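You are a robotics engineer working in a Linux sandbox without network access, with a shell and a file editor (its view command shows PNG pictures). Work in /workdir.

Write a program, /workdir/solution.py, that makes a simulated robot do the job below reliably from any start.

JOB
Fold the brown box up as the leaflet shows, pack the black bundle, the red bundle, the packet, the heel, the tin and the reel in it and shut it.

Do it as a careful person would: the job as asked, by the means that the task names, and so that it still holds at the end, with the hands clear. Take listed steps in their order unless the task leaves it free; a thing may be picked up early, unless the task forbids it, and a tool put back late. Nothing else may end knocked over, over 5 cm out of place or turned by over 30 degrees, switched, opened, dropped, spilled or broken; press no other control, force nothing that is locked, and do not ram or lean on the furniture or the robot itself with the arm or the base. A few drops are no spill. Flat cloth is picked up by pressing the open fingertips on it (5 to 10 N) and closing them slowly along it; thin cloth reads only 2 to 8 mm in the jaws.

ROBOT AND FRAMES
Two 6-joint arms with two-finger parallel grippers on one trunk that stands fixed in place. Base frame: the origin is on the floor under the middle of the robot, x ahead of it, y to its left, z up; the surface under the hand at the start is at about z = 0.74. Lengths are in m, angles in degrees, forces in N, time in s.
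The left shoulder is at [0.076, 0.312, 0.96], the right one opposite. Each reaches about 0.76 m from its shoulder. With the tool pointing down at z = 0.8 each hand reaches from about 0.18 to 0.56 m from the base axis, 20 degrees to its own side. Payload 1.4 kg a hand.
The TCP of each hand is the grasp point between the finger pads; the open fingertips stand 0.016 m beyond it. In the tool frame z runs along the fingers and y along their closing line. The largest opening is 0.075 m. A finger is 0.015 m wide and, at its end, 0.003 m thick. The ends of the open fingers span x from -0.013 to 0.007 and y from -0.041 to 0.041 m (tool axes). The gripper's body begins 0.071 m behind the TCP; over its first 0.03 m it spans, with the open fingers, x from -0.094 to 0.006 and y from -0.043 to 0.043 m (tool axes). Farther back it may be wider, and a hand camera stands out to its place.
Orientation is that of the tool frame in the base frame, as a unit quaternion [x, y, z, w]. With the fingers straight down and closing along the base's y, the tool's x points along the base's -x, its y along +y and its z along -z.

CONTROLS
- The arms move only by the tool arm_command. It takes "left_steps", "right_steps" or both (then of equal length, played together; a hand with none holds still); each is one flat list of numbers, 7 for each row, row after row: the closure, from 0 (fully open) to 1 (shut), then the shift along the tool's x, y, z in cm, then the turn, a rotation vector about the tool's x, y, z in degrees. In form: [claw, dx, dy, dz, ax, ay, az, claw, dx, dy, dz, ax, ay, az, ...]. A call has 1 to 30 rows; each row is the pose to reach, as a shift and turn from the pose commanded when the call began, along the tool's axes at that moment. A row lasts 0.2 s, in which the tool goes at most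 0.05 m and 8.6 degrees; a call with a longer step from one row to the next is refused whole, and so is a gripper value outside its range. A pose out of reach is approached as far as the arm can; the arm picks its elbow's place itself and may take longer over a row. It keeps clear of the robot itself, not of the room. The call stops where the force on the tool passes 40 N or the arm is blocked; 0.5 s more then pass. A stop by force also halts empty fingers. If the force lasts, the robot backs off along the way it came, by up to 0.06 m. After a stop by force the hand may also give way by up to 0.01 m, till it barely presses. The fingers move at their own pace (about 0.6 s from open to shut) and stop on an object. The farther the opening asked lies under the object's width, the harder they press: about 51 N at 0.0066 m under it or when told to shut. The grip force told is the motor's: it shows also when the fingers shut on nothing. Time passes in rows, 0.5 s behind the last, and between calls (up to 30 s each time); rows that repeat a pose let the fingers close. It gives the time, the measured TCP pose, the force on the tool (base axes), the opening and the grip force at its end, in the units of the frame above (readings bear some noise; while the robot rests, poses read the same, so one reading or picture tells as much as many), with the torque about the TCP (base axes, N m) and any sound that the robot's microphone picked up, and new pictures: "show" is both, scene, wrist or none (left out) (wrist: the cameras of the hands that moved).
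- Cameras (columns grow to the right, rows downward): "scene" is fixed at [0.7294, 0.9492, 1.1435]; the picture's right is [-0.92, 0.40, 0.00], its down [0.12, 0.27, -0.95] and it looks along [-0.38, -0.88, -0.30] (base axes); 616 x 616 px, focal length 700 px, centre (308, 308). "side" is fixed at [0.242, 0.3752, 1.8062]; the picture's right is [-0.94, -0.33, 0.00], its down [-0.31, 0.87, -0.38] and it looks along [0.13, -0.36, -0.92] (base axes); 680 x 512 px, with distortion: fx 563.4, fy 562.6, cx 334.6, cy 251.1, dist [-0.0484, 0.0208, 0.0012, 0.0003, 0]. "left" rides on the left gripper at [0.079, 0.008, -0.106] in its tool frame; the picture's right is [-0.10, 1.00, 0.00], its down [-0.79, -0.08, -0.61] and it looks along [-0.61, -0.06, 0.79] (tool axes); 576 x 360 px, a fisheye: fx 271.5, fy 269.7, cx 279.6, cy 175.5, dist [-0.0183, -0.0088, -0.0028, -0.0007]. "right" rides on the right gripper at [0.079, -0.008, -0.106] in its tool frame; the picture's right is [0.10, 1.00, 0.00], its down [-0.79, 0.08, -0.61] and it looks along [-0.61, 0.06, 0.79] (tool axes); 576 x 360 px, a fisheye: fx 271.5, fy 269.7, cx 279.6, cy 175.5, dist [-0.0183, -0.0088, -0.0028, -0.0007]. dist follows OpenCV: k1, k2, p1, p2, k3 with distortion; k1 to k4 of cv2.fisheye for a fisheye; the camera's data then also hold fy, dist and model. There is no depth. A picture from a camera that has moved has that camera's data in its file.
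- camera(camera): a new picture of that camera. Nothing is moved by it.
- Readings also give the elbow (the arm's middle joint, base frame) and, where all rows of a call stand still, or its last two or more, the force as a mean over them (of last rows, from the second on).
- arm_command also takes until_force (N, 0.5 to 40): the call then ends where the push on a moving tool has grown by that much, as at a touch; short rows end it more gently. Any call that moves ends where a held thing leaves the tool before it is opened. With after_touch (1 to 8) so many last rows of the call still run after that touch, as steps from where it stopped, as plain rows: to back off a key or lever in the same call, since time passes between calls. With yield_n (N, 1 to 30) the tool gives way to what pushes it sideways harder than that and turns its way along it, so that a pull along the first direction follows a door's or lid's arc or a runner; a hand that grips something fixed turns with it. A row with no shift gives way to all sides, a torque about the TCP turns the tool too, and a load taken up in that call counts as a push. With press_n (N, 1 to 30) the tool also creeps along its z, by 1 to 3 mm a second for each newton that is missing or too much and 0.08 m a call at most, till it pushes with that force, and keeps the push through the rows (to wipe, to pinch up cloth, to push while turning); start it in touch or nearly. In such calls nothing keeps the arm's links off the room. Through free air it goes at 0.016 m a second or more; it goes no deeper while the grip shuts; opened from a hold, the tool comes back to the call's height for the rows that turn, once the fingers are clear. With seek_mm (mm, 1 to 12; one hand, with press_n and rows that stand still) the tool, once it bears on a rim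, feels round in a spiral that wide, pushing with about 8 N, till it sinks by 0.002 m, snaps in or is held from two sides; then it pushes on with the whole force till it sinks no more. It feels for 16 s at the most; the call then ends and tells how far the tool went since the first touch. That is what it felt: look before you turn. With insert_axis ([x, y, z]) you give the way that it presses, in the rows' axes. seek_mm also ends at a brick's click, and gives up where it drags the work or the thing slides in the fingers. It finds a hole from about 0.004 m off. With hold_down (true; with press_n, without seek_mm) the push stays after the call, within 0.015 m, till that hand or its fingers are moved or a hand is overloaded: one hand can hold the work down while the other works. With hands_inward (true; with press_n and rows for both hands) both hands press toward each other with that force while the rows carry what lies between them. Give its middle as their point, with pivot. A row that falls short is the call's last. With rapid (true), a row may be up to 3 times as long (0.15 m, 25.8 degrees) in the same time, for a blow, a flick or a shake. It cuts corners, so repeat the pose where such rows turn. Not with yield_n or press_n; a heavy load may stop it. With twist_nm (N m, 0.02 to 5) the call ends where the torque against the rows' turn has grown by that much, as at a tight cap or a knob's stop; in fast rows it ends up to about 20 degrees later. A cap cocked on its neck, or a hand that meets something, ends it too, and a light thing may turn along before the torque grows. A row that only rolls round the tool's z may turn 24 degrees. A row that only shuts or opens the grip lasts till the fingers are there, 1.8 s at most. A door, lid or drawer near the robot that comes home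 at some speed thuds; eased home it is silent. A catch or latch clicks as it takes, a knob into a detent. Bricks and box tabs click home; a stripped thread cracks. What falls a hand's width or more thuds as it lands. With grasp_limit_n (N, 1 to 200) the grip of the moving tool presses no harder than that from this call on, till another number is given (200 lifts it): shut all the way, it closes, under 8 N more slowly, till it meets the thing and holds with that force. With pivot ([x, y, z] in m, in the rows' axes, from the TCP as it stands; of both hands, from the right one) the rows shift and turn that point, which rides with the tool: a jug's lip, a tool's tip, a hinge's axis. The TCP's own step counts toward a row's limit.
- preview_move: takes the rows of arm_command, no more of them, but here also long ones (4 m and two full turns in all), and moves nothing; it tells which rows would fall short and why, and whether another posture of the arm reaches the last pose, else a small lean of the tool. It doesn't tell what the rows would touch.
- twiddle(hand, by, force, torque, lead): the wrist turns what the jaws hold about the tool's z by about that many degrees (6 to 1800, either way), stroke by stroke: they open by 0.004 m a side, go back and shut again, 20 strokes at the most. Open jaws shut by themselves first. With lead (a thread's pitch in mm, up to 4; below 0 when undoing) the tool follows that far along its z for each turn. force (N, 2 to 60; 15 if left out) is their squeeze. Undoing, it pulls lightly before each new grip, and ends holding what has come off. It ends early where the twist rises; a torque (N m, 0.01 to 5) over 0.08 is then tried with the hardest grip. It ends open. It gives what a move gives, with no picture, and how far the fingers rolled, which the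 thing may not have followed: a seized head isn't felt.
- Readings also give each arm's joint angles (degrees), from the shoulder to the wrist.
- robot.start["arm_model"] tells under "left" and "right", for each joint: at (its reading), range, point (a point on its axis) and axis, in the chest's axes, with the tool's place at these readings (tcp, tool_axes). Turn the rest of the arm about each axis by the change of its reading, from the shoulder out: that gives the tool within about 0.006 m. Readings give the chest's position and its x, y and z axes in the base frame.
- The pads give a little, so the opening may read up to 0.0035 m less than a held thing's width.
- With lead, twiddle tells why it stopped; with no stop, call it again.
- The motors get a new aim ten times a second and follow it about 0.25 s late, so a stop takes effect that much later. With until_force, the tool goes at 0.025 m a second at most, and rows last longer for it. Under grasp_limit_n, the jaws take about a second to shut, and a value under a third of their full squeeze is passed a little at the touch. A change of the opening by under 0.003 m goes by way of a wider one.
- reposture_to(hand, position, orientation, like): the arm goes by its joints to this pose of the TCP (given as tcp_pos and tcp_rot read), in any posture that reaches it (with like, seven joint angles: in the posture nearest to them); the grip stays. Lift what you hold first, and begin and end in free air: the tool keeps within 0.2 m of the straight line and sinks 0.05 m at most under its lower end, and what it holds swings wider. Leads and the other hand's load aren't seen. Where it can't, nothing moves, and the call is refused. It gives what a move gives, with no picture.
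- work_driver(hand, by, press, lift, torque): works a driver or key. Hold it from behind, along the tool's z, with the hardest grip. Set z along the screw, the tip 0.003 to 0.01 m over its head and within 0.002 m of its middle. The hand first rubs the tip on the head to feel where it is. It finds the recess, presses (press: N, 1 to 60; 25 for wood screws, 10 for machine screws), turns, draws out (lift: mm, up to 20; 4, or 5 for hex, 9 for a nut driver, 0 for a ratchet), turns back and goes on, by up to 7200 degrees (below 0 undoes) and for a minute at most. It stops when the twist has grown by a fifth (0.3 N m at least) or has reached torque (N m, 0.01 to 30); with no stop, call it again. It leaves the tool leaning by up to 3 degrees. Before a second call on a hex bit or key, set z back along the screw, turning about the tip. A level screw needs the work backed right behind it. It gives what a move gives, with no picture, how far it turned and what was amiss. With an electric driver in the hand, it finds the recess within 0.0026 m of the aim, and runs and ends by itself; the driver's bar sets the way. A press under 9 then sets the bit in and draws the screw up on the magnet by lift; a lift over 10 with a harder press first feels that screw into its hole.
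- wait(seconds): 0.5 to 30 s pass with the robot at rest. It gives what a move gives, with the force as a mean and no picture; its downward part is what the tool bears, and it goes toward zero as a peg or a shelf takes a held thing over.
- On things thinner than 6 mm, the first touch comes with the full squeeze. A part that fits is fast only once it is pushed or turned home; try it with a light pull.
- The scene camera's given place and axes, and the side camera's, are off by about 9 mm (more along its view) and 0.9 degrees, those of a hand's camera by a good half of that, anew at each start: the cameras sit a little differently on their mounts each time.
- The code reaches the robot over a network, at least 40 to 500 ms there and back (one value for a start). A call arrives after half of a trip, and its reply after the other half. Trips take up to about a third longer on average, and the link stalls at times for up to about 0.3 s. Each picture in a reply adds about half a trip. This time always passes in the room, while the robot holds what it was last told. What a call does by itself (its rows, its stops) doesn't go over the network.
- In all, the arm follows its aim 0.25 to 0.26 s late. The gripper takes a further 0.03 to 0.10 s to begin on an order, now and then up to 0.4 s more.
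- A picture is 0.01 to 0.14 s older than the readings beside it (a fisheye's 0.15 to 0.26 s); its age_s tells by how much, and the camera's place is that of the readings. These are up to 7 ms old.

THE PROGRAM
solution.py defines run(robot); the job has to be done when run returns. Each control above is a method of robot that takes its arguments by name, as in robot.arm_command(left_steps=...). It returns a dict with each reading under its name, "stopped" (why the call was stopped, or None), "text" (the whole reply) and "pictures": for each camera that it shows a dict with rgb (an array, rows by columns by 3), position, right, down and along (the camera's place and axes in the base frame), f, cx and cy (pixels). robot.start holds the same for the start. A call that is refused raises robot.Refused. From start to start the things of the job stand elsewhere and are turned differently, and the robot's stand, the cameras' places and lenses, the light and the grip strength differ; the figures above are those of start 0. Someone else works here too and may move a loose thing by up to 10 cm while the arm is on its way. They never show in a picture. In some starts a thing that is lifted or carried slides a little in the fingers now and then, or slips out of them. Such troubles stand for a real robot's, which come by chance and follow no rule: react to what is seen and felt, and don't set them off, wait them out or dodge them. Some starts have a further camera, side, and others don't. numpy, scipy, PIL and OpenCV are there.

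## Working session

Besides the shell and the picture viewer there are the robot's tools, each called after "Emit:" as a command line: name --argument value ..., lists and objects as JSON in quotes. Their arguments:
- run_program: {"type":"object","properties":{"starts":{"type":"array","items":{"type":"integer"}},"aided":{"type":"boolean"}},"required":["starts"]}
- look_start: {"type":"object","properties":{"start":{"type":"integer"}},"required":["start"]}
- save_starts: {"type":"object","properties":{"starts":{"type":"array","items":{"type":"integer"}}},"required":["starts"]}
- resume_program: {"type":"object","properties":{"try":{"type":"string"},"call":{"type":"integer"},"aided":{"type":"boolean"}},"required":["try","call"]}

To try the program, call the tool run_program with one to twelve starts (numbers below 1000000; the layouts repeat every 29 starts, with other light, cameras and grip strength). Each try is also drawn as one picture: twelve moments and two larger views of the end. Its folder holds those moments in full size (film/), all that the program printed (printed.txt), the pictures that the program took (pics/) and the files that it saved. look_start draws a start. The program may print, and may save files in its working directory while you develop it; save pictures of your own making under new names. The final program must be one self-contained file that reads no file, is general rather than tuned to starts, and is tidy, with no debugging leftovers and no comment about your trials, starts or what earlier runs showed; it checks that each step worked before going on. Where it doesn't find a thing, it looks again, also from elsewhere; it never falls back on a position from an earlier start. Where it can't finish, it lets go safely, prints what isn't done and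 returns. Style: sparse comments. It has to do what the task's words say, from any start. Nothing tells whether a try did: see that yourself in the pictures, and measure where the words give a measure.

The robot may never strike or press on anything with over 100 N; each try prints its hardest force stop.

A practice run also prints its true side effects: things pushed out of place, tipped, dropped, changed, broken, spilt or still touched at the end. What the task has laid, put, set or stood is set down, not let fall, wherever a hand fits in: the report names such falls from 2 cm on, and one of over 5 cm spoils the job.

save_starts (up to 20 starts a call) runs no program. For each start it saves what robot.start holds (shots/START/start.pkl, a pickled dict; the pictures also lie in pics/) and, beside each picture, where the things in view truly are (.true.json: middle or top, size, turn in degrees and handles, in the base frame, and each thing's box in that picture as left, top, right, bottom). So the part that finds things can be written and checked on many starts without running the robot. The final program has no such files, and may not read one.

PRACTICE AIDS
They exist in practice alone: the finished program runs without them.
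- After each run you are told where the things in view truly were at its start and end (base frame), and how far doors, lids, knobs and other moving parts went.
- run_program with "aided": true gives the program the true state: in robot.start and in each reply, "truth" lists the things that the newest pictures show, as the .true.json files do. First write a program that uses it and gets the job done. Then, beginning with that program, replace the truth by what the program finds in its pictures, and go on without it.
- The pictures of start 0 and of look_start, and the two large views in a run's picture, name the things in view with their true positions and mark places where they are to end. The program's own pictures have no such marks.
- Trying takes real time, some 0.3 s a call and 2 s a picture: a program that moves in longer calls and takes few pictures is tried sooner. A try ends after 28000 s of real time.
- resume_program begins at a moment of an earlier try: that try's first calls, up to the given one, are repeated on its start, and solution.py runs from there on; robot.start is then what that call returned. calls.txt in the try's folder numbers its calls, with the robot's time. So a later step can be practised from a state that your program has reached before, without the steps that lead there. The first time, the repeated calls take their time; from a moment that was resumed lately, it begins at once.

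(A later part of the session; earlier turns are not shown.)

View /tmp/a.png

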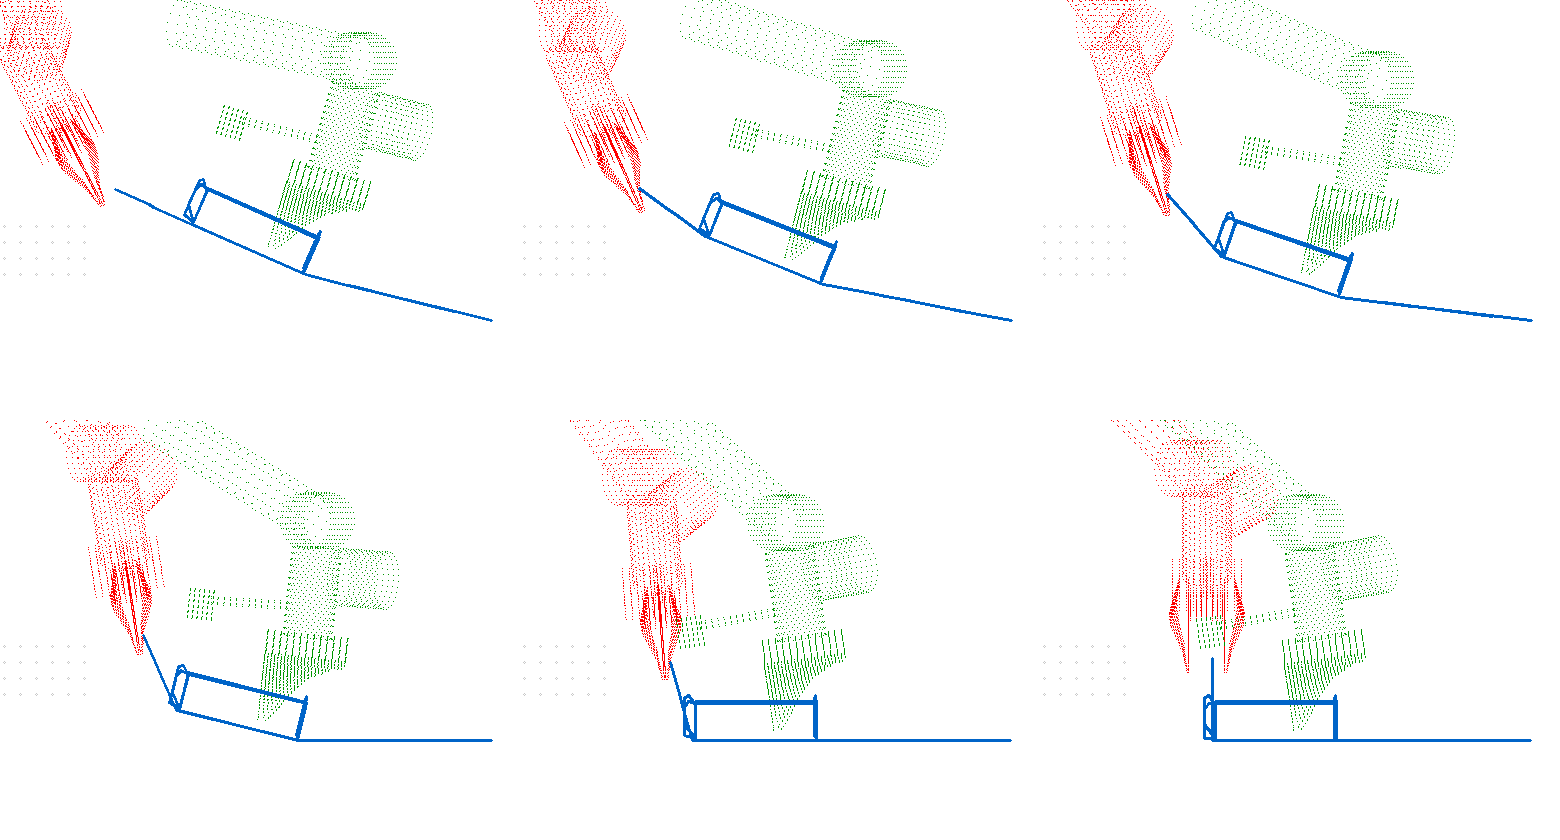

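```bash
cd /workdir && ls && ls dev && wc -l dev/*.py
```

```text
dev
last.sh
mk.sh
pics
runs
shots
solution.py
start0
box.py
cal_10.pkl
cal_18.pkl
calib.py
cam.py
core.py
dbg.py
dry.py
e1.py
e2.py
fit0.py
flat.py
geo.py
job.py
kin.py
lib0.py
mkcal.py
mont.py
motion.py
off.py
t_lid.py
   63 dev/box.py
   26 dev/calib.py
   31 dev/cam.py
  236 dev/core.py
  101 dev/dbg.py
   39 dev/dry.py
    5 dev/e1.py
   38 dev/e2.py
   43 dev/fit0.py
   52 dev/flat.py
   18 dev/geo.py
  399 dev/job.py
   35 dev/kin.py
   55 dev/lib0.py
   16 dev/mkcal.py
   12 dev/mont.py
  173 dev/motion.py
   75 dev/off.py
    9 dev/t_lid.py
 1426 total
```

```bash
cd /workdir && cat dev/job.py
```

```text
# ---- the job

SIDE = {"left": 1, "right": -1}
OTHER = {"left": "right", "right": "left"}
TABLE = 740.0


def lean(forward=0.0, inward=0.0):
    """Finger direction for the left hand: down, tipped away from the robot and toward the middle."""
    return rot(X, -inward) @ rot(Y, -forward) @ -Z


def postures(*keys):
    """Finger and flat-side directions by fold angle, from rows of: angle, forward lean, inward lean, heading."""
    K = np.array(keys, float)

    def grip(a):
        forward, inward, heading = (np.interp(a, K[:, 0], K[:, i]) for i in (1, 2, 3))
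        return lean(forward, inward), rot(Z, heading) @ X
    return grip


class Job:
    def __init__(self, robot):
        self.rig = Rig(robot)
        self.hands = self.rig.hands
        self.box = None
        self.angles = {name: 0.0 for name in PANELS if name != "bottom"}
        self.seen = {}

    def frame(self, hand):
        return self.seen.get(hand, self.box)

    def at(self, hand, tip, z=-Z, x=-X, point=TIP):
        """A tool pose from the box frame, written for the left hand and mirrored for the right one."""
        m = np.array([1, SIDE[hand], 1])
        return self.frame(hand) @ tool(m * tip, m * z, m * x, m * point)

    def way(self, hand, v):
        return self.frame(hand)[:3, :3] @ (np.array([1, SIDE[hand], 1]) * v)

    def where(self, hand, point=TIP):
        m = np.array([1, SIDE[hand], 1])
        return m * apply(inv(self.frame(hand)) @ self.hands[hand].T, m * point)

    def go(self, hand, *steps, squeeze=None):
        self.rig.move(squeeze, **{hand: list(steps)})

    def attempt(self, hand, *steps, squeeze=None):
        try:
            self.go(hand, *steps, squeeze=squeeze)
        except Stopped:
            return False
        return True

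    def eased(self, hand, T):
        """T with the fingers tipped away from the arm's foot as far as its reach demands."""
        arm, tip = self.hands[hand].arm, apply(T, TIP)
        for deg in range(0, 61, 4):
            M = about(tip, np.cross(tip - arm.points[0], Z), deg) @ T
            q, room = arm.solve(M)
            if room > -99 and q[2] > 32 and q[3] < arm.high[3] - 4:
                return M
        return T

    def travel(self, hand, T, gap=None, height=110.0, pace=15.0):
        """Up, across and down to T."""
        A = self.hands[hand].goal
        top = max(TABLE + height, min(A[2, 3], T[2, 3]))
        up, over = (self.eased(hand, pose(Z * max(0, top - M[2, 3])) @ M) for M in (A, T))
        self.go(hand, Step(up, pace=20), Step(over, gap, pace=40, swing=True), Step(T, pace=pace))

    def park(self, hand):
        s = SIDE[hand]
        self.travel(hand, tool([300, s * 290, TABLE + 170], -Z, -X), height=150, pace=40)

    def press_to(self, hand, T, direction, force, most, near=1.5):
        """Moves to T against a resistance, leaning along the direction as hard as it takes."""
        H = self.hands[hand]
        for _ in range(6):
            self.go(hand, Step(T, push=direction * force, pace=5, rows=2))
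            short = (apply(T, TIP) - H.tip) @ direction
            if short < near or force >= most:
                break
            force = min(most, force + short / H.give(direction) * 0.8)
        return short, force

    def hold(self, hand, x, y, force=18.0, z=lean(15, 25), turn=-X):
        """Pins the bottom to the table."""
        H = self.hands[hand]
        self.travel(hand, self.at(hand, [x, y, 25], z, turn), 0)
        self.go(hand, Step(self.at(hand, [x, y, -3], z, turn), pace=6))
        self.go(hand, Step(pose(-2 * Z) @ H.T, push=-force * Z, rows=3))

    def let_up(self, hand, by=25):
        H = self.hands[hand]
        self.go(hand, Step(rows=2), Step(self.eased(hand, pose(by * Z) @ H.goal), pace=10))

    def look_flat(self, hand):
        H = self.hands[hand]
        camera, count, miss = fit_flat(self.rig.picture(hand), inv(self.frame(hand)) @ H.T @ H.mount, (14, 8, 5, 4, 4))
        self.seen[hand] = H.T @ H.mount @ inv(camera)
        return count, miss

    def pinch_ear(self, hand, pitch=22):
        """Grips the back ear across its width, one finger in the slit beside it."""
        H, gap = self.hands[hand], 58
        inner = TIP - Y * gap / 2

        def spot(z):
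            return self.at(hand, [96, 103, z], lean(pitch, 0.5), -X, inner)

        self.travel(hand, spot(16), gap)
        for attempt in range(5):
            self.look_flat(hand)
            self.go(hand, Step(spot(8), gap, pace=4))
            self.look_flat(hand)
            self.attempt(hand, Step(spot(0), pace=3), Step(spot(0), push=-8 * Z, rows=2))
            for g, rows in ((53, 1), (49, 1), (45.7, 1), (42.5, 3), (39, 1)):
                self.attempt(hand, Step(None, g, push=-8 * Z, rows=rows))
            print(' pinch', H.gap, self.where(hand), H.force)
            if H.gap > 41.3:
                self.go(hand, Step(None, 30, push=-6 * Z, rows=2), Step(pose(Z) @ H.T, rows=2))
                return
            self.go(hand, Step(pose(14 * Z) @ H.goal, pace=4), Step(spot(16), gap, rows=3))
        raise Failed("the ear could not be gripped")

    def slide(self, hand, target):
        H = self.hands[hand]
        self.look_flat(hand)
        self.go(hand, Step(target @ inv(self.box) @ H.goal, pace=8))

    def against(self, hand, panel, angles, spot, z, x, away=0.0):
        """The pose in which the shut fingers touch a panel's outer face, their tip over this spot of the blank."""
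        F = frames({**self.angles, **angles})[panel]
        m = np.array([1, SIDE[hand], 1])
        T = tool(apply(F, m * [*spot, 0]), m * z, m * x)
        P = apply(inv(F) @ T, FINGERS)
        depth = P[within(PANELS[panel][3], P), 2].max()
        return self.frame(hand) @ pose(-(depth + away) * F[:3, 2]) @ T, self.frame(hand)[:3, :3] @ F[:3, 2]

    def push_over(self, hand, panel, spot, grip, end, force, start=None, back=30, also=lambda a: {}):
        """Pushes a panel round its crease; grip gives the finger's directions at each angle."""
        first = self.angles[panel] if start is None else start

        def at(a, away=0.0):
            return self.against(hand, panel, {panel: a, **also(a)}, spot, *grip(a), away)

        steps = []
        for a in np.linspace(first, end, int((end - first) / 8) + 2):
            T, normal = at(a)
            steps.append(Step(T, push=normal * force * min(1, (a - first) / 20), pace=6))
        self.go(hand, *steps)
        print(' press', self.press_to(hand, T, normal, force, 2.5 * force), self.where(hand), self.hands[hand].force)
        self.note('pressed')
        self.go(hand, *[Step(at(a, 3)[0], pace=6) for a in np.linspace(end, end - back, 7)[1:]])

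    def side_up(self, hand):
        H, name = self.hands[hand], hand + " side"
        hinge = np.array([0, 106.5, MID])
        self.hold(OTHER[hand], 0, 25)
        grip, B = H.T, self.frame(hand)
        turn = lambda a: B @ about(hinge * [1, SIDE[hand], 1], X, SIDE[hand] * a) @ inv(B) @ grip
        self.go(hand, *[Step(turn(a), pace=4) for a in range(8, 49, 8)])
        self.note('turned')
        self.go(hand, Step(turn(30), pace=4), Step(None, 52, rows=3))
        self.go(hand, Step(H.goal @ pose([0, 0, -30]), pace=6))
        self.sense('released')
        a = self.angles[name]
        grip = postures((90, 10, 45, 180), (135, 10, 25, 180))
        T = self.against(hand, name, {}, (10, 147), *grip(a), 4)[0]
        self.travel(hand, pose(self.way(hand, 22 * Y + 3 * Z)) @ T, 0, height=70)
        self.go(hand, Step(T, pace=6))
        return grip

    def ear_in(self, hand, which):
        name, s = f"{hand} {which} ear", 1 if which == "back" else -1
        if s > 0:
            grip = postures((0, 0, 28, 180), (90, -6, 5, 180), (150, -3, -10, 160))
        else:
            grip = postures((0, 0, 44, 95), (45, 6, 34, 90), (90, 12, 10, 80), (150, 8, -12, 80))
        spot, side = (s * 122, 128), self.angles[hand + ' side']
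        also = lambda a: {hand + ' side': side + np.interp(a, [0, 10, 40, 90, 150], [0, 18, 18, 4, -3])}
        T = self.against(hand, name, {}, spot, *grip(0), 16)[0]
        self.travel(hand, pose(self.way(hand, rot(X, side) @ Y * 40)) @ T, 0, height=80)
        self.go(hand, Step(T, pace=10))
        self.push_over(hand, name, spot, grip, (162 if hand == 'left' else 154) if s > 0 else 146, 1.3, back=55, also=also)
        self.sense(name)
        self.let_up(hand, 45)

    def grip_on(self, hand, panel, spot, into, flat, **angles):
        """The pose for gripping a panel at a spot of the blank, the fingers pointing along `into` on it."""
        m = np.array([1, SIDE[hand], 1])
        F = frames({**self.angles, **angles})[panel]
        return self.frame(hand) @ F @ tool(m * [*spot, MID], m * [*into, 0], m * [*flat, 0])

    def wall_pose(self, hand, x, tilt, angle):
        name = hand + " side"
        return self.grip_on(hand, name, (x, 121), (np.tan(np.radians(tilt)), -1), (-1, 0), **{name: angle})

    def take_wall(self, hand, x, tilt):
        H, angle = self.hands[hand], self.angles[hand + " side"]
        T = self.wall_pose(hand, x, tilt, angle)
        self.travel(hand, pose(self.wall_pose(hand, x, 0, angle)[:3, 2] * -50) @ T, 30, height=125)
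        self.sense('wall', (hand,))
        T = self.wall_pose(hand, x, tilt, angle)
        self.go(hand, Step(T, pace=8), Step(T, 0, rows=4))
        print(' wall grip', H.gap, self.where(hand), apply(inv(self.box) @ T, TIP))
        self.go(hand, Step(self.wall_pose(hand, x, tilt, max(angle, 86)), pace=6))
        self.note('gripped')
        return inv(self.box) @ H.goal

    def tipped(self, flat, deg):
        """The box tipped up about its back crease, or for angles below zero about its front crease."""
        return flat @ about(np.array([79.0 * np.sign(deg), 0, 0]), Y, deg)

    def raise_front(self, hand, grip, y=10):
        """Lifts the nose of the box for a finger to get under the front wall, then lowers it past that finger."""
        other, home = OTHER[hand], pose([350, 0, TABLE])

        def box(lift, back):
            return home @ about(318.7 * X, Y, lift) @ about(79 * X, Y, back)

        def at(lift, back, front, forward, force, away=0.0):
            self.box = box(lift, back)
            T, normal = self.against(hand, "inner", {"front": front}, (-164, y), rot(Y, -lift - back) @ lean(forward, 25), Y, away)
            return Step(T, push=normal * force, pace=8), Step(self.box @ grip, push=-Z * np.interp(lift, [0, 8], [2.5, 1.2]) * force, pace=8)

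        self.go(other, Step(box(0, 5) @ grip, pace=8), Step(box(14, 10) @ grip, pace=10))
        self.note('nose up')
        T = at(14, 10, 0, 25, 0, 15)[0].T
        self.travel(hand, T @ pose(-35 * Z), 0, height=170, pace=10)
        self.sense('nose', ('scene', hand))
        print(self.box[:3, 3], rotvec(self.box[:3, :3]), box(14, 10)[:3, 3])
        self.go(hand, Step(T, pace=10))
        keys = np.array([(14, 10, 0, 25, 0), (11, 11, 14, 22, 3), (7, 12, 30, 16, 3), (0, 14, 52, 8, 3), (0, 0, 74, 4, 3)])
        for a, b in zip(keys[:-1], keys[1:]):
            path = [at(*key) for key in np.linspace(a, b, 3)[1:]]
            self.rig.move(**{hand: [p[0] for p in path], other: [p[1] for p in path]})
            self.sense(str(b), ('scene',))

    def pin_wall(self, hand, force=22):
        """Stands the gripped wall upright and presses it on the table."""
        H = self.hands[hand]
        hinge = np.array([0, SIDE[hand] * 106.5, MID])
        turn = self.box @ about(hinge, X, SIDE[hand] * 4) @ inv(self.box)
        self.go(hand, Step(turn @ H.goal, pace=5), Step(None, push=-force * Z, rows=3))

    def roll_front(self, hand, y=15):
        """Rolls the inner wall over the ears with the far finger; the near one backs the front wall at the end."""
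        H, first, z = self.hands[hand], self.angles["front"], lean(0, 25)

        def bent(total):
            return frames({"front": 90, "top": min(90, total * 0.55), "inner": total - min(90, total * 0.55)})["inner"]

        def spot(total):
            F = bent(total)
            P = apply(F, [-134.8 - np.interp(total, [0, 40, 90, 130, 180], [39, 40, 41, 38, 34]), y, 0])
            return P - X * np.interp(total, [0, 15, 90, 130, 180], [5, 3, 1.5, 0, 0]), F[:3, 2]

        def step(total, force, slack=10, rows=2):
            P, normal = spot(total)
            gap = max(0, (45 if total < 90 else P[0] + 80.5) + slack)
            T = self.at(hand, P, z, Y, TIP + Y * gap / 2)
            return Step(T, gap, push=self.way(hand, normal * force * [1 if total < 90 else 0.3, 1, 1]), pace=6, rows=rows)

        def reached():
            tip = self.where(hand, TIP + Y * H.gap / 2)
            totals = np.arange(0, 181.0)
            return totals[np.argmin([np.linalg.norm((spot(t)[0] - tip)[::2]) for t in totals])], tip

        for a in np.linspace(first, 90, 3)[1:]:
            T, normal = self.against(hand, "inner", {"front": a}, (-166, y), z, Y)
            self.go(hand, Step(T, push=normal * 3, pace=6))
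        self.go(hand, step(0, 3, rows=6))
        self.note('front up')
        total, force = 0, 5.0
        for _ in range(20):
            aim = min(total + 20, 140)
            self.go(hand, step(aim, force, np.interp(aim, [110, 140], [10, 3])))
            total, tip = reached()
            self.note(f'aim {aim} at {total} f {force:.1f} gap {H.gap:.0f} {tip} {H.force}')
            force = np.clip(force + (aim - total - 4) * 0.15, 3, 16)
            if total > 130:
                break
        self.sense('hooked', ('side', 'scene'))
        for total in (150, 165, 180):
            self.attempt(hand, step(total, force, -1, 3))
            self.note(f'{total} gap {H.gap:.1f} {reached()} {H.force}')
        self.attempt(hand, Step(None, 3, rows=2))
        self.latch_front(hand)

    def latch_front(self, hand, y=15):
        """Squeezes the double wall and wipes it downward, so that the tabs sink into the bottom."""
        H, z = self.hands[hand], lean(0, 25)
        x = self.where(hand)[0]
        for attempt in range(4):
            self.attempt(hand, Step(self.at(hand, [x, y, 22], z, Y), 15, pace=6), Step(None, 0, rows=3), squeeze=200)
            self.note(f'closed {H.gap} {self.where(hand)} {H.force}')
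            x = self.where(hand)[0]
            for force in (12, 18, 24, 28):
                self.attempt(hand, Step(None, 0, push=-force * Z, rows=3), squeeze=10)
                self.note(f'wipe {force} gap {H.gap:.1f} {self.where(hand)} {H.force} {self.rig.reply[hand+"_grasp_force"]}')
                if self.rig.clicks >= 2:
                    break
            self.attempt(hand, Step(None, 15, rows=3), squeeze=200)
            if self.rig.clicks >= 2:
                break
        else:
            raise Failed("the front wall's tabs did not click")
        x += 2.5
        self.attempt(hand, Step(None, 24, rows=2), squeeze=200)
        self.go(hand, Step(self.at(hand, [x, y, 66], z, Y), pace=12), Step(None, 0, rows=2))
        self.note('open')
        for force in (3, 18):
            self.attempt(hand, Step(self.at(hand, [x, y, 52], z, Y), push=-force * Z, pace=5, rows=2))
            self.note(f'top {force} {self.where(hand)} {H.force}')
        self.let_up(hand, 30)
        self.sense('rolled')

    def let_go(self, hand, gap=30, by=55):
        H = self.hands[hand]
        self.attempt(hand, Step(None, gap, rows=3))
        self.go(hand, Step(H.goal @ pose(-by * Z), pace=14))

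    def take_front(self, hand):
        """Grips the front wall, leaning out of the other hand's way."""
        T = self.at(hand, [-75.7, 76, 26], lean(0, 42), Y)
        self.travel(hand, pose(45 * Z) @ T, 40, height=90)
        self.go(hand, Step(T, pace=10), Step(T, 0, rows=4))
        self.note(f'front grip {self.hands[hand].gap}')

    def wing_pose(self, hand, back, lid, wing):
        name = hand + " wing"
        return self.grip_on(hand, name, (222, 124), (-0.47, -1), (-1, 0), back=back, lid=lid, **{name: wing})

    def take_wing(self, hand):
        T, flat = (self.wing_pose(hand, self.angles["back"], self.angles["lid"], a) for a in (28, 0))
        self.travel(hand, pose(-45 * flat[:3, 2]) @ T, 70, height=150)
        self.sense('before wing', ('scene', hand))
        T = self.wing_pose(hand, self.angles["back"], self.angles["lid"], 28)
        self.go(hand, Step(T, pace=10), Step(T, 0, rows=5))
        self.note(f'wing grip {self.hands[hand].gap}')
        assert self.hands[hand].gap>1

    def shape(self, hand, at, *keys, push=0.0):
        """Carries a gripped panel through these sets of fold angles, leaning on the back wall with `push`."""
        steps = []
        for a, b in zip(np.array(keys[:-1], float), np.array(keys[1:], float)):
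            count = int(np.abs(b - a).max() / 8) + 1
            for key in np.linspace(a, b, count + 1)[1:]:
                steps.append(Step(at(hand, *key), push=self.box[:3, :3] @ rot(Y, -key[0]) @ Z * push, pace=16))
        self.go(hand, *steps)
        self.note(str(keys[-1]))

    def start_back(self, hand):
        """Tips the box toward the hand for it to take its wing, and lowers it while that hand keeps the lid up."""
        other, flat = OTHER[hand], self.box
        grip = inv(flat) @ self.hands[other].T
        home = pose([355, 0, TABLE])

        def at(t, start):
            B = blend(start, home, t)
            turn = about(apply(B, -79 * X), Z, SIDE[hand] * 28 * max(0, t - 0.3) / 0.7)
            return pose([10 * t, 0, min(20 * t, 6)]) @ turn @ self.tipped(B, -28 * t)

        self.go(other, *[Step(at(t, flat) @ grip, pace=14) for t in (0.3, 0.65, 1)])
        self.box = at(1, home)
        self.take_wing(hand)
        print(' true', self.box[:3, 3], rotvec(self.box[:3, :3]), 'planned', at(1, home)[:3, 3], rotvec(at(1, home)[:3, :3]))
        off = self.box @ inv(at(1, home))
        wing, wall = [], []
        for t in np.linspace(0, 1, 7)[1:]:
            self.box = blend(off @ at(1 - t, home), at(1 - t, home), t)
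            wing.append(Step(self.wing_pose(hand, 70 * t, -10 * t, 28), push=rot(Y, -70 * t) @ Z * 3 * t ** 0.5, pace=16))
            wall.append(Step(at(1 - t, home) @ grip, push=-12 * t * t * Z, pace=16))
        self.rig.move(**{hand: wing, other: wall})
        self.go(other, Step(None, push=-18 * Z, rows=2))
        self.sense('lowered', ('scene',))

    def flap_pose(self, hand, back, lid, flap):
        return self.grip_on(hand, "flap", (299, 30), (-1, -0.5), (0, 1), back=back, lid=lid, flap=flap)

    def fold_flap(self, hand):
        back, lid = self.angles["back"], self.angles["lid"]
        T = self.flap_pose(hand, back, lid, 30)
        self.travel(hand, pose(-40 * self.flap_pose(hand, back, lid, 0)[:3, 2]) @ T, 70, height=200)
        self.sense('before flap', ('scene', hand))
        back, lid = self.angles["back"], self.angles["lid"]
        T = self.flap_pose(hand, back, lid, 30)
        self.go(hand, Step(T, pace=10), Step(T, 0, rows=5))
        self.note(f'flap grip {self.hands[hand].gap}')
        self.shape(hand, self.flap_pose, (back, lid, 30), (25, 12, 136))
        self.sense('flap', ('scene',))
        self.shape(hand, self.flap_pose, (25, 12, 136), (36, 24, 78))
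        self.let_go(hand, 40)
        self.sense('flap', ('scene', 'side'))
```

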